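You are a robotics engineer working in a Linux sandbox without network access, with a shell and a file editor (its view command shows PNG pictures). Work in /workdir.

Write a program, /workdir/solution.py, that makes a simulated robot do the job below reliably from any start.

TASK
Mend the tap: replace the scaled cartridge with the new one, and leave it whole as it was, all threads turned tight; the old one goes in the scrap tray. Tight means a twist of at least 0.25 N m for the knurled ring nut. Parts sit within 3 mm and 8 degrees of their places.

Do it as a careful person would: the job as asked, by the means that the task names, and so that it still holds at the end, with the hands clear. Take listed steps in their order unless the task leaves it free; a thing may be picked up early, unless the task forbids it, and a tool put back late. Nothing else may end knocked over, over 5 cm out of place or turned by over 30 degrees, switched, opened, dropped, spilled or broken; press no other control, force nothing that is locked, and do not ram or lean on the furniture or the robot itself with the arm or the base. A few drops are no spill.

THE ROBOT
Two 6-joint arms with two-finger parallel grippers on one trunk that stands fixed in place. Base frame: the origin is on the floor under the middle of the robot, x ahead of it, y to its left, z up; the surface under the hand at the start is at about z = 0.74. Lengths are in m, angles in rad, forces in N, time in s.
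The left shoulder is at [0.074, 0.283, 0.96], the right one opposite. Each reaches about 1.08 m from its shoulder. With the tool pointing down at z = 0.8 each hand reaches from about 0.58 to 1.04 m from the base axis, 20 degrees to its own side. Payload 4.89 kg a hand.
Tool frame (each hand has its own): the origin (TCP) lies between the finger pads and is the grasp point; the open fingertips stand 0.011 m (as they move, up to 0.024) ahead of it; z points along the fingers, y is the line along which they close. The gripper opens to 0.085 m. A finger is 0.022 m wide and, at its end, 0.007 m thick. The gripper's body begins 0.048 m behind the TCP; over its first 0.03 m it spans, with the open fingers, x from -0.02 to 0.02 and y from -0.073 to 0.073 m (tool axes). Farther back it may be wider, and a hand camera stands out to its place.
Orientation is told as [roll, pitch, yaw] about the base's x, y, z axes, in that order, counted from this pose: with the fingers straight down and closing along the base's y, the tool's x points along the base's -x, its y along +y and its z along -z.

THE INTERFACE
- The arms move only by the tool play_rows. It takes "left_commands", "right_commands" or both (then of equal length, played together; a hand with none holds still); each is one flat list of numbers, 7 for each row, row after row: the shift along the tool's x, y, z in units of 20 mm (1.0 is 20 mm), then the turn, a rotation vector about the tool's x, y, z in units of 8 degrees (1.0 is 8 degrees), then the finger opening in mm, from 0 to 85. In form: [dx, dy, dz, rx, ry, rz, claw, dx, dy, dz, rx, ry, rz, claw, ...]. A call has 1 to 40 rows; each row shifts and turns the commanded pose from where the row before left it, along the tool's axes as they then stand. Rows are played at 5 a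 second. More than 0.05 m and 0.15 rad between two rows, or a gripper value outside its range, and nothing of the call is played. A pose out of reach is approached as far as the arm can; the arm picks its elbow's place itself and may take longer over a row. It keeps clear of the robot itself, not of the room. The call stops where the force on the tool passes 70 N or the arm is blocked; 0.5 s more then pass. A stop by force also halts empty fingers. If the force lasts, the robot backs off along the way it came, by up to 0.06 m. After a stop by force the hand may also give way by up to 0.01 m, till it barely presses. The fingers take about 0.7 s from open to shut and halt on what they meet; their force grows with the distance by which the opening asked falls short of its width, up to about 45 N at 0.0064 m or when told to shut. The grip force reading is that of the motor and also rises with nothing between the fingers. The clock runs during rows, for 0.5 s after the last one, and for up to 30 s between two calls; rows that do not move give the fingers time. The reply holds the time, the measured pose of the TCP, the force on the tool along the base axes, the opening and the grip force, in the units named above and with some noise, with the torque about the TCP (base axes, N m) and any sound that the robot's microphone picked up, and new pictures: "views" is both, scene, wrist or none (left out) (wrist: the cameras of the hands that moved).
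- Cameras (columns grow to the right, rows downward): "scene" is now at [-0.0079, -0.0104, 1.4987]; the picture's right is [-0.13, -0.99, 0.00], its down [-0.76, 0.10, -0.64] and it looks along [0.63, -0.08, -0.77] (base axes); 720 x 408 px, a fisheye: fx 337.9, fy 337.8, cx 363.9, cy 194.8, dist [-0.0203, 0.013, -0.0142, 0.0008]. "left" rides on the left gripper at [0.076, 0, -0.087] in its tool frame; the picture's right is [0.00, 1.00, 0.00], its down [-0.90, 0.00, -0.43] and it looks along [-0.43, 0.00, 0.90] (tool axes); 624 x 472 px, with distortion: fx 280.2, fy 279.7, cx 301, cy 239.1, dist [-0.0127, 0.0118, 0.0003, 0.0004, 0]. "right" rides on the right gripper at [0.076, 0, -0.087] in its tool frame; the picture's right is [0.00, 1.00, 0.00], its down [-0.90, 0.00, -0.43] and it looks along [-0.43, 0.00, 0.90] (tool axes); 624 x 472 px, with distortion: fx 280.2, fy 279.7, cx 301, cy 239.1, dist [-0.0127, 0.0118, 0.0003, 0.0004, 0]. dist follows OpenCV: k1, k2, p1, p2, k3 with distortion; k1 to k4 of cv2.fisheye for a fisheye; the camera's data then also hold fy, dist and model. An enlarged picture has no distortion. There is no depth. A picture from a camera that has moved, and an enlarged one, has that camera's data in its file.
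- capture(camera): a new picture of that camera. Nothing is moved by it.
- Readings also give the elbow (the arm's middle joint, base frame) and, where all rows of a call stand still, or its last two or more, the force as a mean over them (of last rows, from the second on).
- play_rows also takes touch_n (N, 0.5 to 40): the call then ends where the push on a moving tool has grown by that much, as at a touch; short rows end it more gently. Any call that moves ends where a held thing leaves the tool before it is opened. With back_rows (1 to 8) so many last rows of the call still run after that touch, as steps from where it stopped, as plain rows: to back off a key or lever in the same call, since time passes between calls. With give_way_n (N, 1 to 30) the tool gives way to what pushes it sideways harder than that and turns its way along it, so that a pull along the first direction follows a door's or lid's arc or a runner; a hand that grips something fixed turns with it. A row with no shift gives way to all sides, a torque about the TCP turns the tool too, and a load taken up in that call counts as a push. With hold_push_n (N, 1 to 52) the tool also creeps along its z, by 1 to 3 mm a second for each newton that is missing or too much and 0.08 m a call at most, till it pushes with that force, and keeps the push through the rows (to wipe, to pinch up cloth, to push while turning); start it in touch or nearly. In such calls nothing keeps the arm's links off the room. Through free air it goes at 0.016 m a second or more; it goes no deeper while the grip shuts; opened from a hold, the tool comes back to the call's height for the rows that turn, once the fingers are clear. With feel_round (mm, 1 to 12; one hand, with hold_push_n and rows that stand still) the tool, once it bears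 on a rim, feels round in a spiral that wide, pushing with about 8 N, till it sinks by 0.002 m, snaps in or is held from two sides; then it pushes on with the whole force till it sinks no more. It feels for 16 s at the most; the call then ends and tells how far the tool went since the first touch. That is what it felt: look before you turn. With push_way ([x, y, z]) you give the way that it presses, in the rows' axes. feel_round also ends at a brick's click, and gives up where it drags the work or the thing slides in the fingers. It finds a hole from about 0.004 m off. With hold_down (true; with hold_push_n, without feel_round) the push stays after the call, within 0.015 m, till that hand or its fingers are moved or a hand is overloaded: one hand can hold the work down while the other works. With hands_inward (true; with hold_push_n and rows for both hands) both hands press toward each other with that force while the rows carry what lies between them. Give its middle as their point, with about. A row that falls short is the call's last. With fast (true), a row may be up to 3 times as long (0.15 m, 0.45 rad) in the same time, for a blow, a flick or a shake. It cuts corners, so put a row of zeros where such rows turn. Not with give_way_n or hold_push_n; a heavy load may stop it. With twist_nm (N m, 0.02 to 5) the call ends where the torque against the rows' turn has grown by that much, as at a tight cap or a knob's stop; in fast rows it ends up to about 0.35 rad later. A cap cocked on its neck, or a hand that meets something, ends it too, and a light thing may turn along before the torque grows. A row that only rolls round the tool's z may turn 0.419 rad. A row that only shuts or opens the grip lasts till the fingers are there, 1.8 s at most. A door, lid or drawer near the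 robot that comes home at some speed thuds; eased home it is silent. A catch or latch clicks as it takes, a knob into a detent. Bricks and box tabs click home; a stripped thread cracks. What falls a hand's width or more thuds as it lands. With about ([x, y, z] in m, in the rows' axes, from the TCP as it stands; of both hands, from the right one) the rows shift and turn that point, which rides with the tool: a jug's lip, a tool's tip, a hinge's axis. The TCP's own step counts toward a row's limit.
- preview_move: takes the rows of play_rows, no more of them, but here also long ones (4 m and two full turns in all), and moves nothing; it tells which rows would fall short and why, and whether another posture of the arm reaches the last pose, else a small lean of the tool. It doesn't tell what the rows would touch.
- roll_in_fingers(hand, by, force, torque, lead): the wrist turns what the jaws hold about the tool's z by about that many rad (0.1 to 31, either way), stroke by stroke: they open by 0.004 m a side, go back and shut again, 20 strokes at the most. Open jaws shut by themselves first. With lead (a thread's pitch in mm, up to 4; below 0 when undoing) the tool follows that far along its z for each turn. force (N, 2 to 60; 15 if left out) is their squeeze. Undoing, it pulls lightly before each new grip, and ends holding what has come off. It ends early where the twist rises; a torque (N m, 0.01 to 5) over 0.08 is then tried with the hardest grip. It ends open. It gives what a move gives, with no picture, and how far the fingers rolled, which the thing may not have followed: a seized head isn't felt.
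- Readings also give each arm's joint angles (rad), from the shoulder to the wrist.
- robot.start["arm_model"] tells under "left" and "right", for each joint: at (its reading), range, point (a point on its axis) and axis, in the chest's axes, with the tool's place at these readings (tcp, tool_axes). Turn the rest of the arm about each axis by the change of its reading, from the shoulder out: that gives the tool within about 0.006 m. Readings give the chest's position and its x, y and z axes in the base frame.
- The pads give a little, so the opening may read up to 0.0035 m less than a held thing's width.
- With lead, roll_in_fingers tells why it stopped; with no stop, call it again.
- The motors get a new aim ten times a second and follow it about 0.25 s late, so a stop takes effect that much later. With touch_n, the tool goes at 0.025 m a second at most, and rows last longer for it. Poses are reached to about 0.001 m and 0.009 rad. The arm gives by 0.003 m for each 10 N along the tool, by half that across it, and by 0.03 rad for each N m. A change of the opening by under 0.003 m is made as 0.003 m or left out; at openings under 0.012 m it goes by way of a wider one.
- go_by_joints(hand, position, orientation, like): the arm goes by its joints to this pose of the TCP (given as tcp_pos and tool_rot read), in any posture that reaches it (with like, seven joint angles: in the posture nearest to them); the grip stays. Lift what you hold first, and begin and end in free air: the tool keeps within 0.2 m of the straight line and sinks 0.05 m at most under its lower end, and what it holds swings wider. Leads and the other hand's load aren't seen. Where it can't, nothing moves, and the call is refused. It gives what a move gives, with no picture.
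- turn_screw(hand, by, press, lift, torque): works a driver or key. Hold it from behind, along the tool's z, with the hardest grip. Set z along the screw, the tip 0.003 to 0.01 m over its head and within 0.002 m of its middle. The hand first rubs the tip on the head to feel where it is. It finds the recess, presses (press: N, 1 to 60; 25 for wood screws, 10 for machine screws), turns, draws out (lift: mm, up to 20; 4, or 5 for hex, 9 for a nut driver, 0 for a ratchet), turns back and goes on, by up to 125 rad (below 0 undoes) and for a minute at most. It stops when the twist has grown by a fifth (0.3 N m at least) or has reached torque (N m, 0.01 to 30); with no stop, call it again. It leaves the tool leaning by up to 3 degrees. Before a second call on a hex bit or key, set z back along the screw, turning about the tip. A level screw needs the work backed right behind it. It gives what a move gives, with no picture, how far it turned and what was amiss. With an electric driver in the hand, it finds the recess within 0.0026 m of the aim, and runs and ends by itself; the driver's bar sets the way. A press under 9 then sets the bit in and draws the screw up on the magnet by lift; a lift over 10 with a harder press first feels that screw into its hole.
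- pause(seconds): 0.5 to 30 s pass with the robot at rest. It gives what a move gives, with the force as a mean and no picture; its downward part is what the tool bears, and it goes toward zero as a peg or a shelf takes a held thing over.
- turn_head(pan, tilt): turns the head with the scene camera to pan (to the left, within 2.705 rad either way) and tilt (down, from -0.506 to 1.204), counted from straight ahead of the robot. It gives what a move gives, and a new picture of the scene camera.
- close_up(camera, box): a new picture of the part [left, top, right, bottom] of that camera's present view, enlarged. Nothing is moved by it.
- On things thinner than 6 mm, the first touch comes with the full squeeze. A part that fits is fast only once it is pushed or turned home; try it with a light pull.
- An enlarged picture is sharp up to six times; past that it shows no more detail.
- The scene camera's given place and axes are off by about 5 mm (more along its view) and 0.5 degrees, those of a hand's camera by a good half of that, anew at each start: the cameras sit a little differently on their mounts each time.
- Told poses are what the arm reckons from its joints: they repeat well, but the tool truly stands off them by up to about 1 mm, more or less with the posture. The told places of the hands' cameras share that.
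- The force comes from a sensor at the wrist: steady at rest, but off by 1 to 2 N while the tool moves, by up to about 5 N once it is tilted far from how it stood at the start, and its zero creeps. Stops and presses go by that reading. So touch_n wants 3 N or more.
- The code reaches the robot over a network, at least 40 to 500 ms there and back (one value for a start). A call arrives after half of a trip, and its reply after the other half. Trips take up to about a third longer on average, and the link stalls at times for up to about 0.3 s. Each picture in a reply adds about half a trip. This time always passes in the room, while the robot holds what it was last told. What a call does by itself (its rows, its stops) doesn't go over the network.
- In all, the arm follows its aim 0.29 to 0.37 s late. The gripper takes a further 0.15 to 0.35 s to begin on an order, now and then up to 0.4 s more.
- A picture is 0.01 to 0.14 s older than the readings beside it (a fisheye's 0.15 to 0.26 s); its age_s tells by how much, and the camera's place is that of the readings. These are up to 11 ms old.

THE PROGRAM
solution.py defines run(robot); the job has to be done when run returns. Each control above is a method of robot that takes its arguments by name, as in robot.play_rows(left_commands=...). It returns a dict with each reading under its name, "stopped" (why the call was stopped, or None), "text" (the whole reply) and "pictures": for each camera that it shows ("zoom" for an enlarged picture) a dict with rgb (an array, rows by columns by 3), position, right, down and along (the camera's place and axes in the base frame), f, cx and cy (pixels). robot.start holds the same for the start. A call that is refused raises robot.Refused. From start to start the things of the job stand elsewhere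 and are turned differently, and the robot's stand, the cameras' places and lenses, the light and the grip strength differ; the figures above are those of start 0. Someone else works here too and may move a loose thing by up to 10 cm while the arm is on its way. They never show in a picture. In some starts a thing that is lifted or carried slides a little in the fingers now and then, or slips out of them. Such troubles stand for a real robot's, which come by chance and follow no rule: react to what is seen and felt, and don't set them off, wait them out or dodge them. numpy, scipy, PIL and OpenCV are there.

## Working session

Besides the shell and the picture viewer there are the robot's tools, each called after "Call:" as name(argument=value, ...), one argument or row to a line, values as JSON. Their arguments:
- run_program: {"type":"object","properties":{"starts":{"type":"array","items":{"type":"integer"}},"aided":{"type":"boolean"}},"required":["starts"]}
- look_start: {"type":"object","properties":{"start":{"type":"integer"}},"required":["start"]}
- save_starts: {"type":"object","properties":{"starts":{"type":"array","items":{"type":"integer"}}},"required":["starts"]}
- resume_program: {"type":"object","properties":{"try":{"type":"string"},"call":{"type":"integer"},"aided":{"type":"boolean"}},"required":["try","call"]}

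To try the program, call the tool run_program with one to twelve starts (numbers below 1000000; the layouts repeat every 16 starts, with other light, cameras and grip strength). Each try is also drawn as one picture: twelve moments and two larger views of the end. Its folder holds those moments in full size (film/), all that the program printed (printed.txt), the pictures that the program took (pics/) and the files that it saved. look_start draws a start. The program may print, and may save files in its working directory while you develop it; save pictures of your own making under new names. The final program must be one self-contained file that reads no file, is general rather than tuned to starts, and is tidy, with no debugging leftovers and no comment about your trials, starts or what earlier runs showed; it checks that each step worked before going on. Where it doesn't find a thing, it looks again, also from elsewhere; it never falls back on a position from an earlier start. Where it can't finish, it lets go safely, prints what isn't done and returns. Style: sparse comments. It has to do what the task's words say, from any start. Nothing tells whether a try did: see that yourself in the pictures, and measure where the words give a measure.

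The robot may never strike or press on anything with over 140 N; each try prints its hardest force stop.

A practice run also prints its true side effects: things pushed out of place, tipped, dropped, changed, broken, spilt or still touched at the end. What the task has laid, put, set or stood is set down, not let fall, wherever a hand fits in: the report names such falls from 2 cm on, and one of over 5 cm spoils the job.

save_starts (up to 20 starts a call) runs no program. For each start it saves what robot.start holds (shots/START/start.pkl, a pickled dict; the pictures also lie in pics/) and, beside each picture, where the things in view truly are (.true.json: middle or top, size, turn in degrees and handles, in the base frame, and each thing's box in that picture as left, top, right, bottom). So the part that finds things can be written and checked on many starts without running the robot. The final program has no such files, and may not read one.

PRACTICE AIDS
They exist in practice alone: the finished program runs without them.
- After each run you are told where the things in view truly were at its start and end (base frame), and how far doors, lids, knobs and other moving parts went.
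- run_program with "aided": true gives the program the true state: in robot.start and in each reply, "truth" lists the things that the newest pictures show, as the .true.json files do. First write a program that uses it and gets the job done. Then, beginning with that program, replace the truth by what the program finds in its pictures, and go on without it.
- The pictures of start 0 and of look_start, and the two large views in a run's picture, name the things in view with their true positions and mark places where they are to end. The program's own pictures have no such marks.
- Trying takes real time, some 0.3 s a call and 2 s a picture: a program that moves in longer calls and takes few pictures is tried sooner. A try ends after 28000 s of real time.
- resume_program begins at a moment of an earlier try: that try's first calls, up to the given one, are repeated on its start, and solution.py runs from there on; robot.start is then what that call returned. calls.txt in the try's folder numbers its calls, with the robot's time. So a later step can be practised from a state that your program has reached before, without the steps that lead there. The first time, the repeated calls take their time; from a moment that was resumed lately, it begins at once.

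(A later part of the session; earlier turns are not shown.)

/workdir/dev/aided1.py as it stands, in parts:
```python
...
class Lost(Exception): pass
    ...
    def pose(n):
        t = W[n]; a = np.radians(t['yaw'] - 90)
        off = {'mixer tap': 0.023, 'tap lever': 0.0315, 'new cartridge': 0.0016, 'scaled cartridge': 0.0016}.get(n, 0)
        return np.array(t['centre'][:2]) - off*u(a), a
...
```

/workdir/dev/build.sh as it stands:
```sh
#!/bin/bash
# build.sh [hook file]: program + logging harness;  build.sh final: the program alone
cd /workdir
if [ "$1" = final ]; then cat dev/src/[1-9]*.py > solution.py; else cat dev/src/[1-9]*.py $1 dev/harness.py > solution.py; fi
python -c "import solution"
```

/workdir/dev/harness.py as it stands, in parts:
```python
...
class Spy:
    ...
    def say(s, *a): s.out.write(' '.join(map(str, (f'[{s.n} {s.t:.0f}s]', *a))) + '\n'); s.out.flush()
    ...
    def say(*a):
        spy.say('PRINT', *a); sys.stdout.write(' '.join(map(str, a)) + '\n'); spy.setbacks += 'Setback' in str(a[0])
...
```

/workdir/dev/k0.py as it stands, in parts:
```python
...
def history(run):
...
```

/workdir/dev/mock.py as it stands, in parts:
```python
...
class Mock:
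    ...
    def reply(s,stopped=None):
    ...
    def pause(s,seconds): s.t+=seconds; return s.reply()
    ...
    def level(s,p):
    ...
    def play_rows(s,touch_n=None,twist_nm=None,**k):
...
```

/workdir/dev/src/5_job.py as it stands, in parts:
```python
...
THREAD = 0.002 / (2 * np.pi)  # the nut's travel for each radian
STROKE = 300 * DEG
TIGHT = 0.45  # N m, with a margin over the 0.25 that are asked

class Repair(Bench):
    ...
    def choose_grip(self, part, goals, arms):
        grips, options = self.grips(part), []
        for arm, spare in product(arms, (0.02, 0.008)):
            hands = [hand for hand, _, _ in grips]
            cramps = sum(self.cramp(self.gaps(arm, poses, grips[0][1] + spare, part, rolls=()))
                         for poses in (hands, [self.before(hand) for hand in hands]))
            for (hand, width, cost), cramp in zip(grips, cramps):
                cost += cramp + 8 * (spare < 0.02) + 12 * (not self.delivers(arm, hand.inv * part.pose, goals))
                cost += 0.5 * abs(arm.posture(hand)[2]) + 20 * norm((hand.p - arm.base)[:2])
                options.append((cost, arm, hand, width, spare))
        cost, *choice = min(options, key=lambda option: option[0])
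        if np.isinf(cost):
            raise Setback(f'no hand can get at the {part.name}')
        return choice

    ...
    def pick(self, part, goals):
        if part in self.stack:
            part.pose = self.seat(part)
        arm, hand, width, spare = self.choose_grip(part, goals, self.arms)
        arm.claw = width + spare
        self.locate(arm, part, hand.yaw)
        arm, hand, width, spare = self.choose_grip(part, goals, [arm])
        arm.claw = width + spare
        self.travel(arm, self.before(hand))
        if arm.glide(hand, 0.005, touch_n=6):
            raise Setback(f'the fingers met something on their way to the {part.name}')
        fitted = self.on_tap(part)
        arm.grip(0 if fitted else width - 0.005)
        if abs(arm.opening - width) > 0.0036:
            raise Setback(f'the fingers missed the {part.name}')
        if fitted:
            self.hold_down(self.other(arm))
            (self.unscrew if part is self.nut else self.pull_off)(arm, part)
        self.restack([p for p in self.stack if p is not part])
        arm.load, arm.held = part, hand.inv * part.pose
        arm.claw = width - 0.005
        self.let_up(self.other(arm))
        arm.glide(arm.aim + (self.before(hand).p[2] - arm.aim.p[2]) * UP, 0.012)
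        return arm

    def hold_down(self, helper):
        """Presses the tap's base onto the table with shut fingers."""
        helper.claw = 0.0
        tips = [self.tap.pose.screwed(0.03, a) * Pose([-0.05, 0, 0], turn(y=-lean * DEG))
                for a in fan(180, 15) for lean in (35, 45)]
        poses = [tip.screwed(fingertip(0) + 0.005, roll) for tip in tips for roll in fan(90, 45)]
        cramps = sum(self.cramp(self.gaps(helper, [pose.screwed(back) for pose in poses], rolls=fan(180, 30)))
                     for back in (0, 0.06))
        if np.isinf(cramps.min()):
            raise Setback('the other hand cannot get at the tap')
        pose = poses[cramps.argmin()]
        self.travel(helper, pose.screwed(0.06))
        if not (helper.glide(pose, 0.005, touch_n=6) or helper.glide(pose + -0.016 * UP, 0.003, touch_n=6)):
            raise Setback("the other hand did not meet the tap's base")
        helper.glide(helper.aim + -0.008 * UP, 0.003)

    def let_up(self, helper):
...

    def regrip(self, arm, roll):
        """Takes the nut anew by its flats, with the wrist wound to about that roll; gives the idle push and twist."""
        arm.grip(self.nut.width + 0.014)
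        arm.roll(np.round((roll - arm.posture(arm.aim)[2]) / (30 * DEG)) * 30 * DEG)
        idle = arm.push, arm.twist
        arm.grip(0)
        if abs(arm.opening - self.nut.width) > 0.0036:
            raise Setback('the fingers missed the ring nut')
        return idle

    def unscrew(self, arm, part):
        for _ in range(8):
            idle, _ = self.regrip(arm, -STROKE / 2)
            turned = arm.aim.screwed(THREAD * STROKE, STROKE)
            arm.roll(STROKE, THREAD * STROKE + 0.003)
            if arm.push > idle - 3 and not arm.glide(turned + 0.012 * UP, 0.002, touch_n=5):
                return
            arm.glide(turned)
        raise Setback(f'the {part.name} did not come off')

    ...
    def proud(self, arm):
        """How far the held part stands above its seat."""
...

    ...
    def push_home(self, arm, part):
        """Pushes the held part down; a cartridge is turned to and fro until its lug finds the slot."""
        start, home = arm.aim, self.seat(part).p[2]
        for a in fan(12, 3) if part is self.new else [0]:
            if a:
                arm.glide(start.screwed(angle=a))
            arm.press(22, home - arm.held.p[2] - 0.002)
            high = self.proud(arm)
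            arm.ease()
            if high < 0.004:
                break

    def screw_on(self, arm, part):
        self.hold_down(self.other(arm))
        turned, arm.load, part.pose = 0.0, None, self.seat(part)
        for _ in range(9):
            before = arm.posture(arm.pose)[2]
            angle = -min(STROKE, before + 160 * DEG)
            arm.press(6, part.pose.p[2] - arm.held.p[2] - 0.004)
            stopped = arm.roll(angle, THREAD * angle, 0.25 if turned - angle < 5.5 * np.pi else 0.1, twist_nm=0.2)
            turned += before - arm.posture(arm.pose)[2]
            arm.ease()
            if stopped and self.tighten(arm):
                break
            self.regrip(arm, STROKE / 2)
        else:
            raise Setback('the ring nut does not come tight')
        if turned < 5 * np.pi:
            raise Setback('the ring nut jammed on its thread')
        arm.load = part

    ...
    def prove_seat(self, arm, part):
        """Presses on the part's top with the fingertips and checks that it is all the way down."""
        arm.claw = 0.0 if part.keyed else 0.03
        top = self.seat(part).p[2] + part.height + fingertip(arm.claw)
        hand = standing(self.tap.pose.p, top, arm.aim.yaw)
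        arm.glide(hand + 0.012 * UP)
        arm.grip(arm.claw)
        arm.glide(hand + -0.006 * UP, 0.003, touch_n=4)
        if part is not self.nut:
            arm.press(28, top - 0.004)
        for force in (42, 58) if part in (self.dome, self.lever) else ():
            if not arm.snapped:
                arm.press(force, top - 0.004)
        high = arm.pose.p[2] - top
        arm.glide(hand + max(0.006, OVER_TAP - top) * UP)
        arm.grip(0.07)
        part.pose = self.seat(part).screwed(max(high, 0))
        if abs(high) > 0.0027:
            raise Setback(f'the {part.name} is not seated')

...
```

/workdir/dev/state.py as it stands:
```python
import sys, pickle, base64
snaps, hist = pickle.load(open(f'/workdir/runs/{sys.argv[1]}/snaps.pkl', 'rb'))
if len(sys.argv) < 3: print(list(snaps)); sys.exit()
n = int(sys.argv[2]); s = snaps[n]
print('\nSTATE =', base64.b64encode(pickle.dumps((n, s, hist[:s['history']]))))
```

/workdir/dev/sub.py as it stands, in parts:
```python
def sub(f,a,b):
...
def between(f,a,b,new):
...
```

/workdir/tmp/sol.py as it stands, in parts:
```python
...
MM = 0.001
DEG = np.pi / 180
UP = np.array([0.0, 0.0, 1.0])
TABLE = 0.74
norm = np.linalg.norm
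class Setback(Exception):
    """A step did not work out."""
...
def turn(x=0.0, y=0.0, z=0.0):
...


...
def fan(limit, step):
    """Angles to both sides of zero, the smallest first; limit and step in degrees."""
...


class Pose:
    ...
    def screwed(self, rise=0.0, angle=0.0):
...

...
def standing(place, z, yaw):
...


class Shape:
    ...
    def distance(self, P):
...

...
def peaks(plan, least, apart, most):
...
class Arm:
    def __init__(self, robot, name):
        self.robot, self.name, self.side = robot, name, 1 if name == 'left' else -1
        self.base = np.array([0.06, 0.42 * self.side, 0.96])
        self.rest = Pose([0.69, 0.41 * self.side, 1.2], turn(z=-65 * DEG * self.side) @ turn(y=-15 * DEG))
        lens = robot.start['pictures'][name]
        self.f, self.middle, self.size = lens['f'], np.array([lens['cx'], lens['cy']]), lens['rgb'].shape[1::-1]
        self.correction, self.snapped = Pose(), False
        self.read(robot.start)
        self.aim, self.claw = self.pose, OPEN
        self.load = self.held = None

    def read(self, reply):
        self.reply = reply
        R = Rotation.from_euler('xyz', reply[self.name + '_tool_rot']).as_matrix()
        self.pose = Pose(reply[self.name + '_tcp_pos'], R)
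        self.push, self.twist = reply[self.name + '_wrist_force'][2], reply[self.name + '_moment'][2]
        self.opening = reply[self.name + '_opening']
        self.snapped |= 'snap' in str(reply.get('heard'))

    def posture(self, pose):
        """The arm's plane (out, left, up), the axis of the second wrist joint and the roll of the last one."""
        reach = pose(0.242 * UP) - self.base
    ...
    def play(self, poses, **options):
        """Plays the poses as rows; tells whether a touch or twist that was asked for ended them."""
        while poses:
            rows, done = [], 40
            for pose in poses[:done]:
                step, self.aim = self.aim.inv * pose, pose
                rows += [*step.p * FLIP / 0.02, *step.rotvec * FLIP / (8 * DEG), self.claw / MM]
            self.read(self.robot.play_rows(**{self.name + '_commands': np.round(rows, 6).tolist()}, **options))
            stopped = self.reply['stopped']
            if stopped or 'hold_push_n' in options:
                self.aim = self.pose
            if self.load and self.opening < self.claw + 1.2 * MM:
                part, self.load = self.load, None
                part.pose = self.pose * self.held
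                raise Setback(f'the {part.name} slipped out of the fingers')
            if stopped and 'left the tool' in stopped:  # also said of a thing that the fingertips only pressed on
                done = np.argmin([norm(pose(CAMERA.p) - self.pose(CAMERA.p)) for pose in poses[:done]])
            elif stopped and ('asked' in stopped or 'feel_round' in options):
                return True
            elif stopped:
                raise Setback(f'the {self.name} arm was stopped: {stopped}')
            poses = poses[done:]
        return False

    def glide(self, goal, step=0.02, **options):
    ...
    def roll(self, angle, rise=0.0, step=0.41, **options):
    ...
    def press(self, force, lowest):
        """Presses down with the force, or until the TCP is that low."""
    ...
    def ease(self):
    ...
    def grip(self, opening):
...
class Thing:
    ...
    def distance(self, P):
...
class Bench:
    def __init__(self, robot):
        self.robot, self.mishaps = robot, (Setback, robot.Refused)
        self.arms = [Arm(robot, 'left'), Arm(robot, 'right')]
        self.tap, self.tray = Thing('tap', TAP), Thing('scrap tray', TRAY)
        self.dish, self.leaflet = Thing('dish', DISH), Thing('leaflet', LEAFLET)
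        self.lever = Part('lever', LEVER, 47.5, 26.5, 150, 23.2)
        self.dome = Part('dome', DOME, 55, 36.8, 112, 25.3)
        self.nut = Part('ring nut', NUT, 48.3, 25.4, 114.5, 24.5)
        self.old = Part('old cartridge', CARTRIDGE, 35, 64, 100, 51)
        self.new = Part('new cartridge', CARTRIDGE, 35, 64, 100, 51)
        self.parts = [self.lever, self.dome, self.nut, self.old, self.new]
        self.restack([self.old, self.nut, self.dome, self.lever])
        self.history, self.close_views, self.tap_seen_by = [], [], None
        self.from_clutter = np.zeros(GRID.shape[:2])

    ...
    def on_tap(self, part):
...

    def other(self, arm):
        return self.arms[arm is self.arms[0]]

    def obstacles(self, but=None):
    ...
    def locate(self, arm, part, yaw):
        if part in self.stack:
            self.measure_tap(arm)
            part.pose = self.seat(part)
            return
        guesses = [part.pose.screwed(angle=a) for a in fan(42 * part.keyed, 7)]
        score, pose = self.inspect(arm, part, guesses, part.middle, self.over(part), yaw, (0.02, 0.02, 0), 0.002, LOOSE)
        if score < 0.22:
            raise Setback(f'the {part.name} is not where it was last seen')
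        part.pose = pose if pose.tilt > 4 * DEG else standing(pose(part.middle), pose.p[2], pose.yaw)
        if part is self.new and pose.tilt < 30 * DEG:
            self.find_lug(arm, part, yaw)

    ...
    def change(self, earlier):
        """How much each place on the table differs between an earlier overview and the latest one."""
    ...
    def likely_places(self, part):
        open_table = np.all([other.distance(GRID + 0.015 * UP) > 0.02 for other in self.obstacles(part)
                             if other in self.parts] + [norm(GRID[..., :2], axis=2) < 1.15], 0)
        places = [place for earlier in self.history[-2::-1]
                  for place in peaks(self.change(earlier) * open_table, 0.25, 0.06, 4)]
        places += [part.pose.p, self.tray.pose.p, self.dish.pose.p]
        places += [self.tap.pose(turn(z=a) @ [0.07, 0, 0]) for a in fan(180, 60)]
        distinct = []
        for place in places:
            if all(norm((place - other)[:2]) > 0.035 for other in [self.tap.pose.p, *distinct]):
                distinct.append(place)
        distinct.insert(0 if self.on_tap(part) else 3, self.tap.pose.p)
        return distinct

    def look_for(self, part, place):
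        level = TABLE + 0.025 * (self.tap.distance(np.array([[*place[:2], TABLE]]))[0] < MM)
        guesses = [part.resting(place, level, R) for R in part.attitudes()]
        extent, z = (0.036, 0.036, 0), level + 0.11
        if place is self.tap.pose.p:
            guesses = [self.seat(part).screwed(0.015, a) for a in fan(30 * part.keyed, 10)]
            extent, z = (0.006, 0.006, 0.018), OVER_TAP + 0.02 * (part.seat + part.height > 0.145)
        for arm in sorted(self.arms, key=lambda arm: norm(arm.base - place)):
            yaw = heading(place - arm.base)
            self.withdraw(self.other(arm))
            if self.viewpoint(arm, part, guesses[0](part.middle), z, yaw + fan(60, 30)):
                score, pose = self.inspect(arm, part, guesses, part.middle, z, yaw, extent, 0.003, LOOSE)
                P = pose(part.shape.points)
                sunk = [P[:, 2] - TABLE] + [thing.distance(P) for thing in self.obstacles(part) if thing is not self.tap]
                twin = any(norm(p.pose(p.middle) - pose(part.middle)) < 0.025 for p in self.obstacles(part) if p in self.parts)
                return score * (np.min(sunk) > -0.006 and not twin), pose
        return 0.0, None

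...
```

View /workdir/tmp/m.png

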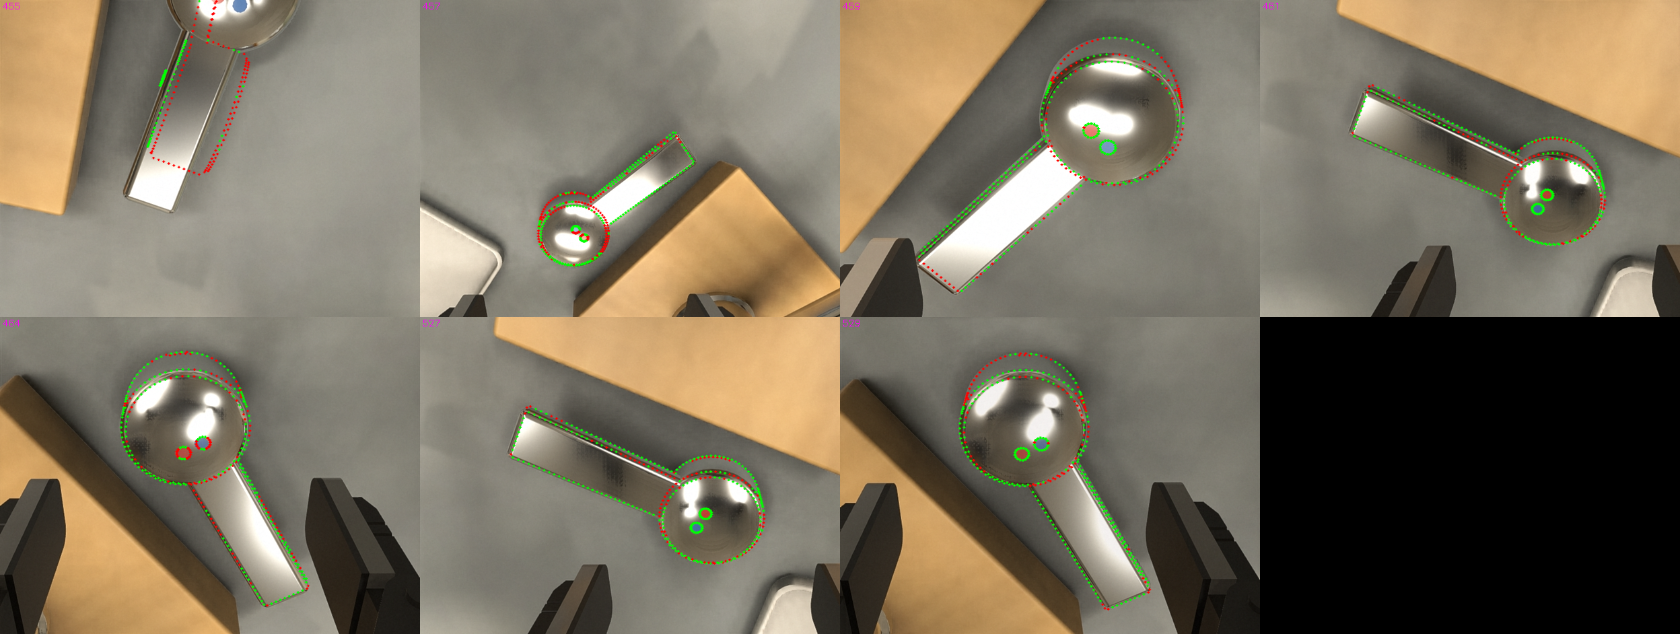

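```bash
cd /workdir && cat dev/sub.py && PYTHONPATH=dev python - <<'E'
from sub import *
sub(3, """        self.load = self.held = None
""", """        self.load = self.held = self.mate = None
""")
sub(3, """    def read(self, reply):
        self.reply = reply
""", """    def read(self, reply):
""")
sub(3, """        self.snapped |= 'snap' in str(reply.get('heard'))
""", """        self.snapped |= 'snap' in str(reply.get('heard'))
        if reply.get('stopped'):  # a stop ends the push of both hands
            self.aim = self.pose
""")
sub(3, """            self.read(self.robot.play_rows(**{self.name + '_commands': np.round(rows, 6).tolist()}, **options))
            stopped = self.reply['stopped']
            if stopped or 'hold_push_n' in options:
""", """            reply = self.robot.play_rows(**{self.name + '_commands': np.round(rows, 6).tolist()}, **options)
            self.read(reply)
            self.mate.read(reply)
            stopped = reply['stopped']
            if 'hold_push_n' in options:
""")
sub(4, """        self.arms = [Arm(robot, 'left'), Arm(robot, 'right')]
""", """        self.arms = left, right = Arm(robot, 'left'), Arm(robot, 'right')
        left.mate, right.mate = right, left
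""")
sub(4, """    def other(self, arm):
        return self.arms[arm is self.arms[0]]
""", """    def level(self, place):
        \"\"\"The height of what a loose part rests on at that place.\"\"\"
        floors = (self.tap, 0.025), (self.dish, 0.004), (self.tray, 0.004)
        return TABLE + max(height * (thing.distance([[*place[:2], TABLE]])[0] < MM) for thing, height in floors)
""")
import re
for f in ('4_bench','5_job'):
    s=open(f'dev/src/{f}.py').read(); s=re.sub(r'self\.other\((\w+)\)', r'\1.mate', s); open(f'dev/src/{f}.py','w').write(s)
sub(4, """        self.history, self.close_views, self.tap_seen_by = [], [], None
""", """        self.history, self.close_views, self.failed_grips, self.tap_seen_by = [], [], [], None
""")
sub(4, """        part.pose = pose if pose.tilt > 4 * DEG else standing(pose(part.middle), pose.p[2], pose.yaw)
""", """        z = self.level(pose.p) if abs(pose.p[2] - self.level(pose.p)) < 0.0035 else pose.p[2]
        part.pose = pose if pose.tilt > 4 * DEG else standing(pose(part.middle), z, pose.yaw)
""")
sub(4, """        level = TABLE + 0.025 * (self.tap.distance(np.array([[*place[:2], TABLE]]))[0] < MM)
""", """        level = self.level(place)
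""")
between(4, """        places = [place for earlier in self.history[-2::-1]""", """    def look_for""", """        places = [(0.15 * age, place) for age, earlier in enumerate(self.history[-2::-1])
                  for place in peaks(self.change(earlier) * open_table, 0.25, 0.06, 4)]
        places += [(0.15, part.pose.p), (0.2, self.tray.pose.p), (0.2, self.dish.pose.p)]
        places += [(0.2, self.tap.pose(turn(z=a) @ [0.07, 0, 0])) for a in fan(180, 60)]
        places.insert(0, (0.25 * (not self.on_tap(part)), self.tap.pose.p))
        distinct = []
        for _, place in sorted(places, key=lambda entry: entry[0] + norm((entry[1] - part.pose.p)[:2])):
            if all(norm((place - other)[:2]) > 0.035 for other in [self.tap.pose.p, *distinct] if other is not place):
                distinct.append(place)
        return distinct

""")
sub(5, """                cost += 0.5 * abs(arm.posture(hand)[2]) + 20 * norm((hand.p - arm.base)[:2])
""", """                cost += 0.5 * abs(arm.posture(hand)[2]) + 20 * norm((hand.p - arm.base)[:2])
                cost += sum(8 for bad in self.failed_grips
                            if norm(bad.p - hand.p) < 0.008 and abs(bad.R[:, 1] @ hand.R[:, 1]) > 0.98)
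""")
sub(5, """        if arm.glide(hand, 0.005, touch_n=6):
            raise Setback(f'the fingers met""", """        if arm.glide(hand, 0.005, touch_n=6):
            self.failed_grips.append(hand)
            raise Setback(f'the fingers met""")
sub(5, """        helper.glide(helper.aim + -0.008 * UP, 0.003)
""", """        helper.press(HOLD, TABLE)
""")
sub(5, """TIGHT = 0.45""", """HOLD = 17  # N, with which the other hand holds the tap down
TIGHT = 0.45""")
between(5, """    def regrip(""", """        idle = arm.push, arm.twist""", """    def regrip(self, arm, roll, proud=0.0):
        \"\"\"Takes the nut anew by its flats, with the wrist wound to about that roll; gives the idle push and twist.\"\"\"
        arm.grip(self.nut.width + 0.014)
        arm.mate.press(HOLD, TABLE)
        rise = self.nut.pose.p[2] + proud + self.nut.hold - arm.pose.p[2]
        arm.roll(np.round((roll - arm.posture(arm.aim)[2]) / (30 * DEG)) * 30 * DEG, rise)
""")
sub(5, """        for _ in range(8):
            idle, _ = self.regrip(arm, -STROKE / 2)
""", """        for strokes in range(8):
            idle, _ = self.regrip(arm, -STROKE / 2, min(strokes * STROKE * THREAD, ENGAGED))
""")
sub(5, """STROKE = 300 * DEG
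""", """ENGAGED = 0.0065  # the length of thread that it runs on
STROKE = 300 * DEG
""")
sub(5, """            self.regrip(arm, STROKE / 2)
""", """            self.regrip(arm, STROKE / 2, max(ENGAGED - turned * THREAD, 0))
""")
between(5, """        for a in fan(12, 3) if part is self.new else [0]:""", """    def screw_on""", """        for a in [*fan(10, 5), 0] if part is self.new else [0]:
            if arm.aim is not start:
                arm.glide(start.screwed(angle=a))
            arm.press(30 if part is self.new else 22, home - arm.held.p[2] - 0.002)
            high = self.proud(arm)
            arm.ease()
            if high < 0.005:
                break

""")
between(5, """        if part is not self.nut:
            arm.press(28, top - 0.004)""", """        high = arm.pose.p[2] - top""", """        for force in () if part is self.nut else (28, 42, 58):
            arm.press(force, top - 0.004)
            if arm.snapped or part is self.new and arm.pose.p[2] < top + MM:
                break
""")
E
sed -i 's/job\.other(\([a-z]*\))/\1.mate/g' dev/*.py; dev/build.sh; grep -n "other(" dev/*.py dev/src/*.py; cat dev/mock.py
```

```text
def sub(f,a,b):
    import glob
    f=glob.glob(f'/workdir/dev/src/{f}*')[0]
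    s=open(f).read(); assert s.count(a)==1,(f,a,s.count(a)); open(f,'w').write(s.replace(a,b))
def between(f,a,b,new):
    import glob
    f=glob.glob(f'/workdir/dev/src/{f}*')[0]
    s=open(f).read(); assert s.count(a)==1,(f,a,s.count(a)); i=s.index(a); j=s.index(b,i+1) if b else len(s); open(f,'w').write(s[:i]+new+s[j:])
"""Kinematic stand-in for the simulator, for checking logic and planning only."""
import sys,pickle,glob,time,traceback
sys.path.insert(0,'/workdir/dev'); import lay, tools
open('/workdir/tmp/sol.py','w').write(''.join(open(f).read() for f in sorted(glob.glob('/workdir/dev/src/[1-9]*.py'))))
sys.path.insert(0,'/workdir/tmp'); import sol; from sol import *
def lp(t,off=0,z=TABLE,d=0): x,y,a=lay.P(t,off); return standing((x,y),z,(a+d)*DEG)
class FakeView:
    def __init__(s,*a): s.camera=Pose(); s.W=dict(s.m.W)
class Mock:
    class Refused(Exception): pass
    def __init__(s,n,drop=None,move=None,seed=0):
        s.start=pickle.load(open(f'/workdir/shots/{n if n!=2 else 18}/start.pkl','rb')); l=s.l=lay.L[n%16]; l['tap scrap']['centre']=l['tap scrap']['top']
        s.rng=np.random.default_rng(seed); s.drop,s.move=drop,move
        tap=lp(l['mixer tap'],.023)
        s.W={'tap':tap,'scrap tray':lp(l['tap scrap'],d=90),'dish':lp(l['new cartridge']),'leaflet':lp(l['leaflet']),'new cartridge':lp(l['new cartridge'],z=.744),
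             'lever':tap.screwed(.15),'dome':tap.screwed(.112),'ring nut':tap.screwed(.1145),'old cartridge':tap.screwed(.1)}
        s.H={h:dict(cmd=Pose(s.start[h+'_tcp_pos']),pos=Pose(s.start[h+'_tcp_pos']),claw=.085,part=None,push=0,tw=0) for h in('left','right')}
        s.t=0; s.calls=s.pics=0; s.thread=6*np.pi; s.log=[]
    def reply(s,stopped=None):
        r=dict(stopped=stopped,time_s=s.t)
        for h,H in s.H.items(): r.update({h+'_tcp_pos':H['pos'].p,h+'_tool_rot':Rotation.from_matrix(H['pos'].R).as_euler('xyz'),h+'_wrist_force':[0,0,H['push']],h+'_moment':[0,0,H['tw']],h+'_opening':H['w'] if H['part'] else H['claw']})
        return r
    def turn_head(s,**k): pass
    def pause(s,seconds): s.t+=seconds; return s.reply()
    def close_up(s,**k): s.pics+=1; s.t+=1; return dict(pictures=dict(zoom=None))
    def level(s,p):
        P=np.array([[p[0],p[1],TABLE+.002]])
        return max([TABLE]+[TABLE+h for k,sh,h in(('tap',TAP,.025),('scrap tray',TRAY,.004),('dish',DISH,.004)) if sh.distance(s.W[k].inv(P))[0]<0])
    def scatter(s,part,c,r,Rs):
        while True:
            p=c+turn(z=s.rng.uniform(0,7))@[s.rng.uniform(*r),0,0]; pose=part.resting(p,s.level(p),Rs[s.rng.integers(len(Rs))])
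            P=pose(part.shape.points)+.0045*UP
            if min(t.shape.distance(s.W[t.name].inv(P)).min() for t in s.things.values() if t is not part)>.004 and lookup(s.job.from_clutter,P).min()>.02: break
        s.W[part.name]=pose; s.log.append(f'{part.name} at {pose.p} tilt {pose.tilt/DEG:.0f}')
    def play_rows(s,touch_n=None,twist_nm=None,**k):
        h='left' if 'left_commands' in k else 'right'; H=s.H[h]; arm=s.job.arms[h=='right']; rows=np.reshape(k[h+'_commands'],(-1,7)); s.calls+=1; s.t+=.8; tap=s.W['tap']
        assert 1<=len(rows)<=40
        for r in rows:
            assert norm(r[:3])<=2.5 and (norm(r[3:6])*8*DEG<=.15 or (norm(r[3:5])<1e-4 and abs(r[5])*8*DEG<=.419)) and 0<=r[6]<=85,r
            H['cmd']=H['cmd']*Pose(r[:3]*FLIP*.02,turn(*r[3:6]*FLIP*8*DEG)); s.t+=.2+(.6 if len(rows)==1 and abs(H['claw']-r[6]/1000)>.002 else 0); H['claw']=r[6]/1000
            c=H['cmd']; assert arm.links(c+-.002*UP) is not None or arm.links(c) is not None,('out of reach',h,c.p,arm.posture(c)[2])
            if H['part'] and H['claw']>H['w']: H['part']=None
            if not H['part']:
                for p in s.job.parts:
                    q=s.W[p.name].inv*H['pos']; w=p.width
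                    if norm((s.W[p.name].p-tap.p)[:2])<.01 and abs(q.p[2]-p.hold)>.006: continue
                    if p.shape is LEVER: w=.022 if q.p[0]>.04 else p.height if abs(q.R[2,1])>.7 else w
                    if (norm(q.p-p.middle)<.033 or w==.022 and norm(q.p-[.055,0,.03])<.01) and H['claw']<w<=H.get('last',1) and not (p is s.job.nut and s.job.dome in s.job.stack): H.update(part=p,w=w,held=q.inv); break
            H['last']=H['claw']; p=H['part']; z=c.p[2]; H['tw']=0; stop=None
            if p:
                pose=c*H['held']; over=norm((pose.p-tap.p)[:2])<.004; low=pose(p.shape.edges[:,:3])[:,2].min()
                floor=TABLE+p.seat+(p is s.job.nut)*(6*np.pi-s.thread)*THREAD if over else s.level(pose.p)
                z+=max(0,floor-low)
                if p is s.job.nut and over and (s.thread>0 or floor>low):
                    s.thread=max(0,s.thread+r[5]*8*DEG); H['tw']=max(0,s.thread-6*np.pi)*5
                    if s.thread>0: z=c.p[2]+floor-low
                    if twist_nm and H['tw']>twist_nm: stop='asked'; s.thread=6*np.pi
            elif H['claw']<.035:
                tip=c(-fingertip(H['claw'])*UP); tops=[s.W[q.name].p[2]+q.height for q in s.job.parts if norm((s.W[q.name].p-tip)[:2])<.01 and (H['claw']<.01 or not q.keyed)]
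                z+=max(0,max(tops+[s.level(tip)])-tip[2])
            H['pos']=c+(z-c.p[2])*UP; H['push']=2200*(z-c.p[2])
            if p: s.W[p.name]=H['pos']*H['held']
            if p and s.drop and s.drop[0]==p.name and arm.load and not touch_n and norm(r[:2])>.3:
                s.drop=(s.drop[0],s.drop[1]-1)
                if s.drop[1]<=0:
                    A=p.attitudes(); k_=s.rng.integers(3); A=[R for R in A if round(R[2,2])==k_-1] or A
                    s.scatter(p,c.p,(0,.18),A); H['part']=s.drop=None; stop='the held thing left the tool'
            if s.move and not p and s.t>s.move[1]:
                q=s.things[s.move[0]]
                if .1<norm(s.W[q.name].p-c.p)<.2 and norm((s.W[q.name].p-tap.p)[:2])>.05: s.scatter(q,s.W[q.name].p,(.05,.1),[s.W[q.name].R]); s.move=None
            if touch_n and abs(H['push'])>touch_n: stop='asked'
            if stop: H['cmd']=H['pos']; H['push']=0; return s.reply(stop)
        return s.reply()
def trial(n,verbose=False,**kw):
    m=Mock(n,**kw); job=m.job=Repair(m); m.things={t.name:t for t in(job.tap,job.tray,job.dish,job.leaflet,*job.parts)}
    for a in job.arms: a.aim=a.pose=m.H[a.name]['cmd']
    def search(views,shape,guesses,extent,*a,**k):
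        for t in m.things.values():
            c=getattr(t,'middle',UP*0); T=m.W[t.name]
            for g in guesses:
                if t.shape is shape and norm(g(c)-T(c))<norm(extent)+.004 and g.R[:,2]@T.R[:,2]>.9: return .5,(T if getattr(t,'keyed',1) else T.screwed(angle=(T.inv*g).yaw))
        return 0.05,guesses[0]
    sol.search=search; sol.settle=lambda v,sh,p,*a:search(v,sh,[p],(0,0,0)); sol.View=FakeView; Arm.calibrate=lambda s:True
    Bench.by_colour=staticmethod(lambda v,shape,*a:(.5,[m.W[t.name] for t in m.things.values() if t.shape is shape][-1]))
    def chart(s,views):
        c=np.array(m.l['small teal t-shirt']['centre'][:2]); free=(norm(GRID[...,:2]-c,axis=2)>.115)&(abs(GRID[...,1])<.58)&(abs(GRID[...,0]-.73)<.42)
        s.from_clutter=ndimage.distance_transform_edt(free)*CELL
    Bench.chart=chart; Bench.find_lug=lambda *a:None
    Bench.change=lambda s,e:sum(np.exp(-(norm((GRID-W[p.name](p.middle))[...,:2]-.008,axis=2)/.02)**2) for p in s.parts for W in(e[0].W,m.W) if norm(e[0].W[p.name].p-m.W[p.name].p)>.005)+0*GRID[...,0]
    FakeView.m=m
    Bench.is_blue=lambda s,v,part,pose:norm(m.W['new cartridge'].p-pose.p)<.01
    out=[]; sol.print=lambda *a:out.append(' '.join(map(str,a)))
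    for name in('pick','set_down','hand_over','hold_down'):
        def wrapped(*a,f=getattr(job,name),name=name):
            r=f(*a)
            if verbose: out.append({'pick':lambda:f'{r.name[0].upper()}:{a[0].name[:4]}','set_down':lambda:f'->{a[1].p[:2]}{a[1].yaw/DEG:.0f}','hand_over':lambda:f'HO {a[0].name}>{r.name}','hold_down':lambda:f'(h{heading(a[0].aim.R[:,2])/DEG:.0f},{a[0].aim.tilt/DEG:.0f})'}[name]())
            return r
        setattr(job,name,wrapped)
    t0=time.time()
    try: job.work()
    except Exception: out.append(traceback.format_exc()[-900:])
    tap=m.W['tap']; ok=all(norm(m.W[p.name].p-tap.screwed(p.seat).p)<.002 for p in job.parts if p is not job.old) and norm(m.W['old cartridge'].p-m.W['scrap tray'].p)<.06
    print(n,'OK ' if ok else 'FAIL',f't={m.t:.0f} calls={m.calls} pics={m.pics} cpu={time.time()-t0:.0f}',kw or '',*m.log,'|',*(out if verbose or not ok else [len(out)]),flush=True)
    return ok
if __name__=='__main__':
    for n in map(int,sys.argv[1:]): trial(n,True)
```

```bash
cd /workdir && python - <<'E'
s=open('dev/mock.py').read()
s=s.replace("""            if stop: H['cmd']=H['pos']; H['push']=0; return s.reply(stop)""","""            if stop:
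                for G in s.H.values(): G['cmd']=G['pos']; G['push']=0
                return s.reply(stop)""")
open('dev/mock.py','w').write(s)
E
(python dev/mock.py 0 3 & python dev/mock.py 15 9; wait) | cut -c1-200; dev/build.sh tmp/hook.py
```

```text
0 OK  t=668 calls=244 pics=72 cpu=6  | (h-79,35) L:leve ->[0.72 0.21]26 (h-79,35) L:dome ->[0.89 0.2 ]26 (h-79,35) L:ring ->[ 0.73 -0.09]26 (h-79,35) L:old  ->[ 0.67 -0.23]26 L:new  R:ring (h101,35) L
15 OK  t=667 calls=253 pics=72 cpu=7  | (h-91,35) L:leve ->[0.68 0.02]-46 (h-91,35) L:dome ->[0.83 0.38]14 (h-91,35) L:ring ->[0.69 0.15]14 (h-91,35) L:old  ->[ 0.75 -0.09]-16 R:old  ->[ 0.93 -0.17]14
3 OK  t=663 calls=244 pics=72 cpu=6  | (h-96,35) L:leve ->[0.77 0.27]-21 (h-96,35) L:dome ->[ 0.64 -0.02]-21 (h-96,35) L:ring ->[0.81 0.37]-21 (h-96,35) L:old  ->[ 0.69 -0.18]-21 L:new  L:ring (h-81,3
9 OK  t=649 calls=242 pics=70 cpu=6  | (h-84,35) L:leve ->[0.74 0.15]-9 (h-84,35) L:dome ->[0.64 0.17]-9 (h-84,35) L:ring ->[0.83 0.23]-9 (h66,35) R:old  ->[ 0.69 -0.3 ]-9 L:new  L:ring (h-99,35) L:do
```

Call:
resume_program(
  try="026_start47",
  call=258,
  aided=true,
)

```text
start 47: the program ran to its end; ended at 570 s after 37 calls; force stops 0; side effects: tap body is still touched; tap nut is still touched; picture: runs/028_start47/film.png
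truly, at the start (base frame, m): mixer tap middle [0.848, 0.041, 0.802], turned 104.0 degrees; new cartridge middle [0.8, 0.237, 0.776], turned 100.0 degrees; chrome dome middle [0.826, 0.035, 0.871], turned 104.0 degrees; tap lever middle [0.856, 0.043, 0.906], turned 104.0 degrees; tap scrap top [0.93, -0.165, 0.744], turned 124.0 degrees; leaflet middle [0.528, 0.211, 0.873], turned 79.0 degrees; small teal t-shirt middle [0.547, -0.171, 0.777], its own corners (two of the hem, then the upper outer ends) [[0.477, -0.172, 0.742], [0.532, -0.173, 0.741], [0.574, -0.265, 0.741], [0.487, -0.09, 0.745]], the middle of its top edge [0.638, -0.178, 0.741], 20% lying open; white spares dish middle [0.799, 0.237, 0.746], turned 100.0 degrees
truly, at the end (base frame, m): mixer tap middle [0.848, 0.041, 0.802], turned 104.0 degrees; new cartridge middle [0.827, 0.036, 0.872], turned 104.0 degrees; knurled ring nut middle [0.825, 0.035, 0.867], turned -180.0 degrees; chrome dome middle [0.815, 0.376, 0.759], turned 104.0 degrees; tap lever middle [0.708, -0.026, 0.756], turned 44.0 degrees; scrap tray middle [0.93, -0.165, 0.754], turned 124.0 degrees; white spares dish middle [0.799, 0.237, 0.746], turned 100.0 degrees; small teal t-shirt middle [0.547, -0.171, 0.777], its own corners (two of the hem, then the upper outer ends) [[0.477, -0.172, 0.742], [0.532, -0.173, 0.741], [0.574, -0.265, 0.741], [0.487, -0.09, 0.745]], the middle of its top edge [0.638, -0.178, 0.741], 20% lying open; leaflet middle [0.528, 0.211, 0.873], turned 79.0 degrees
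```

```bash
cd /workdir && cut -d' ' -f1,3,6- runs/028_start47/rows.txt | cut -c1-170
```

```text
259 screw_on/hold_down claw=0 [0.8211,-0.0668,0.8407] [0.005,-0.606,1.553] [-0.1,-0.2,-2.2] [0.13,-0.07,-0.02] 0.0 36.7 other [-0.2, -3.9, -0.4] None
260 screw_on/hold_down claw=0 [0.8238,-0.0675,0.8431] [0.005,-0.606,1.553] [0.2,-0.1,-2.1] [0.11,-0.01,0.01] 0.0 37.3 other [-0.2, -2.9, 0.2] None
261 screw_on/hold_down claw=0 [0.8243,-0.0348,0.7958] [0.005,-0.606,1.553] [0.2,-0.3,-1.1] [0.1,-0.06,0.0] 0.0 37.4 other [-1.1, -0.3, 0.1] stopped in row 13 (right hand)
262 hold_down/press claw=0 [0.8243,-0.0349,0.7957] [0.002,-0.611,1.555] [-4.7,-0.6,13.9] [0.11,0.05,-0.03] 0.0 35.9 other [0.9, 0.2, -0.8] None
263 hold_down/press claw=0 [0.8243,-0.035,0.7957] [0.002,-0.612,1.555] [-4.8,-0.8,15.5] [0.16,0.1,0.03] 0.0 36.2 other [1.5, 0.1, -1.2] None
264 screw_on/press claw=43 [0.8244,0.0339,0.8856] [-0.002,-0.002,2.301] [1.1,0.5,4.8] [-0.05,-0.01,0.02] 0.0483 23.2 other [-4.6, -0.6, 15.1] None
265 screw_on claw=43 [0.8245,0.0334,0.8839] [0.0,0.0,-2.936] [2.1,-1.6,5.6] [-0.07,0.03,0.04] 0.0483 21.9 other [-4.2, -0.1, 15.4] None
266 screw_on claw=43 [0.8245,0.0334,0.8839] [0.0,0.0,-2.936] [2.4,0.6,0.8] [-0.14,-0.03,0.04] 0.0483 22.7 other [-4.7, -0.8, 15.6] None
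267 screw_on claw=62 [0.824,0.0334,0.8834] [0.0,0.0,-2.936] [-0.2,0.4,-0.2] [-0.06,-0.06,0.0] 0.0627 0.1 other [-4.6, -0.5, 15.6] None
268 screw_on claw=62 [0.8247,0.0339,0.8841] [-0.003,-0.002,2.299] [-0.3,0.6,0.0] [-0.08,-0.08,-0.02] 0.0627 0.1 other [-4.1, -0.5, 15.3] None
269 screw_on claw=0 [0.8244,0.0343,0.8849] [-0.005,0.0,2.297] [1.4,0.0,0.9] [-0.06,-0.13,-0.04] 0.0483 45.7 other [-4.3, -0.2, 15.6] None
270 screw_on/press claw=0 [0.8244,0.0343,0.8849] [-0.007,0.0,2.297] [1.2,0.5,4.7] [-0.06,-0.06,-0.04] 0.0483 45.2 other [-4.4, -0.5, 15.4] None
271 screw_on claw=0 [0.8244,0.0335,0.883] [-0.003,0.0,-2.934] [2.1,-2.1,6.3] [-0.02,0.02,0.02] 0.0483 45.3 other [-3.9, 0.0, 15.2] None
272 screw_on claw=0 [0.8244,0.0335,0.883] [-0.003,0.0,-2.935] [2.5,-2.1,3.0] [-0.07,-0.08,0.02] 0.0483 44.6 other [-4.4, -0.3, 15.3] None
273 screw_on claw=62 [0.8242,0.0336,0.8831] [-0.005,0.002,-2.935] [-1.1,0.7,0.0] [-0.1,-0.17,-0.02] 0.0627 0.0 other [-4.3, 0.0, 15.5] None
274 screw_on claw=62 [0.8239,0.0341,0.8809] [-0.002,-0.002,2.3] [-0.7,0.6,0.2] [-0.12,-0.13,-0.01] 0.0627 0.1 other [-4.0, -0.2, 15.8] None
275 screw_on claw=0 [0.8244,0.0341,0.8804] [-0.002,-0.002,2.299] [2.0,0.0,-0.2] [-0.09,-0.09,0.0] 0.0483 45.4 other [-4.4, -0.4, 15.8] None
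276 screw_on/press claw=0 [0.8244,0.0341,0.8804] [-0.002,-0.002,2.299] [1.1,0.6,4.6] [-0.1,-0.05,-0.01] 0.0483 45.2 other [-3.9, -0.3, 15.3] None
277 screw_on claw=0 [0.8241,0.0338,0.8787] [0.0,0.0,-2.937] [2.4,-1.2,3.7] [0.45,0.13,0.06] 0.0483 45.9 other [-3.2, 0.4, 14.9] None
278 screw_on claw=0 [0.8241,0.0338,0.8787] [0.0,0.002,-2.939] [-0.6,-0.8,4.1] [-0.67,-0.06,0.0] 0.0483 45.4 other [-4.6, -0.5, 16.4] None
279 screw_on claw=62 [0.8241,0.0339,0.8773] [0.0,0.002,-2.939] [-0.6,0.1,0.1] [-0.03,-0.11,-0.01] 0.0627 0.1 other [-4.1, -0.4, 15.6] None
280 screw_on claw=62 [0.8241,0.0346,0.8798] [0.0,-0.003,2.299] [-1.0,0.6,-0.1] [-0.11,-0.17,-0.03] 0.0627 0.0 other [-3.6, -0.3, 15.5] None
281 screw_on claw=0 [0.8244,0.0344,0.8793] [-0.002,-0.002,2.297] [1.1,1.4,-0.4] [0.47,-1.06,0.05] 0.0483 45.4 other [-3.4, 0.4, 15.1] None
282 screw_on/press claw=0 [0.8243,0.0344,0.8792] [-0.002,0.0,2.297] [-0.6,1.8,4.5] [0.1,-0.26,0.01] 0.0483 45.8 other [-2.9, 0.3, 15.0] None
283 screw_on claw=0 [0.8251,0.0333,0.8782] [0.002,-0.004,-0.955] [-0.8,1.0,1.7] [-0.06,0.41,-0.43] 0.0483 45.7 other [-0.5, -0.4, 0.3] stopped in row 35 (left hand):
284 screw_on claw=0 [0.8251,0.0333,0.8782] [0.001,-0.003,-0.941] [-2.0,0.9,0.2] [0.12,-0.85,-0.17] 0.0483 45.4 other [0.4, 0.0, -1.9] None
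285 screw_on/tighten claw=62 [0.8251,0.0333,0.8783] [0.002,-0.003,-0.932] [-0.9,0.3,-0.2] [-0.07,-0.15,-0.03] 0.0627 0.1 other [0.4, 0.0, -1.5] None
286 tighten/press claw=0 [0.8244,-0.0351,0.7957] [-0.002,-0.618,1.559] [-4.1,-0.7,13.5] [0.14,0.14,0.04] 0.0 35.4 other [-0.7, 0.6, 0.1] None
287 tighten/press claw=0 [0.8244,-0.0351,0.7957] [-0.003,-0.62,1.56] [-5.6,-0.4,17.4] [0.12,0.14,0.03] 0.0 36.0 other [-0.7, 0.7, 0.2] None
288 screw_on/tighten claw=62 [0.8249,0.0336,0.8789] [0.004,-0.007,-0.408] [-0.4,1.0,0.1] [-0.15,-0.08,-0.03] 0.0627 0.1 other [-4.9, -0.5, 16.9] None
289 screw_on/tighten claw=0 [0.8248,0.0338,0.8782] [0.0,-0.003,-0.408] [-3.8,-2.4,-0.1] [0.18,0.05,-0.27] 0.0483 45.3 other [-5.8, -0.6, 17.9] None
290 screw_on/tighten claw=0 [0.8248,0.0338,0.8782] [0.0,-0.002,-0.427] [-2.8,2.6,-0.1] [-0.53,0.31,0.44] 0.0483 45.6 other [-5.0, -0.7, 17.5] None
291 screw_on/tighten claw=0 [0.8249,0.0337,0.8783] [0.0,0.0,-0.447] [-2.8,-1.0,-0.1] [0.99,-0.76,0.25] 0.0483 45.9 other [-4.5, 0.0, 16.8] None
292 screw_on/tighten claw=0 [0.8249,0.0337,0.8784] [0.0,0.002,-0.471] [-4.3,-1.0,0.2] [-0.39,-0.22,0.22] 0.0483 45.4 other [-6.2, -1.0, 18.0] None
293 screw_on/tighten claw=0 [0.8249,0.0337,0.8784] [0.0,0.002,-0.492] [-3.7,-2.0,0.1] [0.76,-0.84,0.41] 0.0483 45.8 other [-5.2, 0.0, 17.0] None
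294 screw_on/tighten claw=0 [0.8249,0.0337,0.8784] [0.0,-0.004,-0.522] [-4.0,0.4,0.2] [0.61,-0.82,0.69] 0.0483 45.3 other [-4.9, 0.4, 17.0] None
295 screw_on/tighten claw=0 [0.8249,0.0337,0.8784] [0.0,-0.004,-0.543] [-1.0,-1.6,0.1] [0.31,-0.08,0.56] 0.0483 45.6 other [-6.1, -0.6, 17.9] None
```

```bash
cd /workdir && python dev/state.py 026_start47 258 > tmp/hook.py; cat >> tmp/hook.py <<'E'
def HOOK(job, spy):
    def go():
        arm = job.arms[0]
        job.screw_on(arm, job.nut)
        for k in range(5):
            r = spy.pause(seconds=2); spy.say('pause', r['left_wrist_force'], r['left_moment'], [k for k in r if 'mean' in k])
        spy.say(r['text'])
        for k in range(5):
            r = spy.play_rows(left_commands=[0]*7*6); spy.say('rows', r['left_wrist_force'], r['left_moment'], {k: v for k, v in r.items() if 'mean' in k})
        for claw in (0.0435, 0.0465):
            arm.grip(claw)
            for k in range(5):
                arm.grip(claw); spy.say('claw', claw, arm.twist)
    return go
E
dev/build.sh tmp/hook.py
```

```text
(no output)
```

Call:
resume_program(
  try="026_start47",
  call=258,
)

```text
start 47: the program ran to its end; ended at 610 s after 59 calls; force stops 0; side effects: tap body is still touched; tap nut is still touched; picture: runs/029_start47/film.png
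truly, at the start (base frame, m): mixer tap middle [0.848, 0.041, 0.802], turned 104.0 degrees; new cartridge middle [0.8, 0.237, 0.776], turned 100.0 degrees; chrome dome middle [0.826, 0.035, 0.871], turned 104.0 degrees; tap lever middle [0.856, 0.043, 0.906], turned 104.0 degrees; tap scrap top [0.93, -0.165, 0.744], turned 124.0 degrees; leaflet middle [0.528, 0.211, 0.873], turned 79.0 degrees; small teal t-shirt middle [0.547, -0.171, 0.777], its own corners (two of the hem, then the upper outer ends) [[0.477, -0.172, 0.742], [0.532, -0.173, 0.741], [0.574, -0.265, 0.741], [0.487, -0.09, 0.745]], the middle of its top edge [0.638, -0.178, 0.741], 20% lying open; white spares dish middle [0.799, 0.237, 0.746], turned 100.0 degrees
truly, at the end (base frame, m): mixer tap middle [0.848, 0.041, 0.802], turned 104.0 degrees; new cartridge middle [0.827, 0.036, 0.872], turned 104.0 degrees; knurled ring nut middle [0.826, 0.035, 0.867], turned -180.0 degrees; chrome dome middle [0.815, 0.376, 0.759], turned 104.0 degrees; tap lever middle [0.708, -0.026, 0.756], turned 44.0 degrees; scrap tray middle [0.93, -0.165, 0.754], turned 124.0 degrees; white spares dish middle [0.799, 0.237, 0.746], turned 100.0 degrees; small teal t-shirt middle [0.547, -0.171, 0.777], its own corners (two of the hem, then the upper outer ends) [[0.477, -0.172, 0.742], [0.532, -0.173, 0.741], [0.574, -0.265, 0.741], [0.487, -0.09, 0.745]], the middle of its top edge [0.638, -0.178, 0.741], 20% lying open; leaflet middle [0.528, 0.211, 0.873], turned 79.0 degrees
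```

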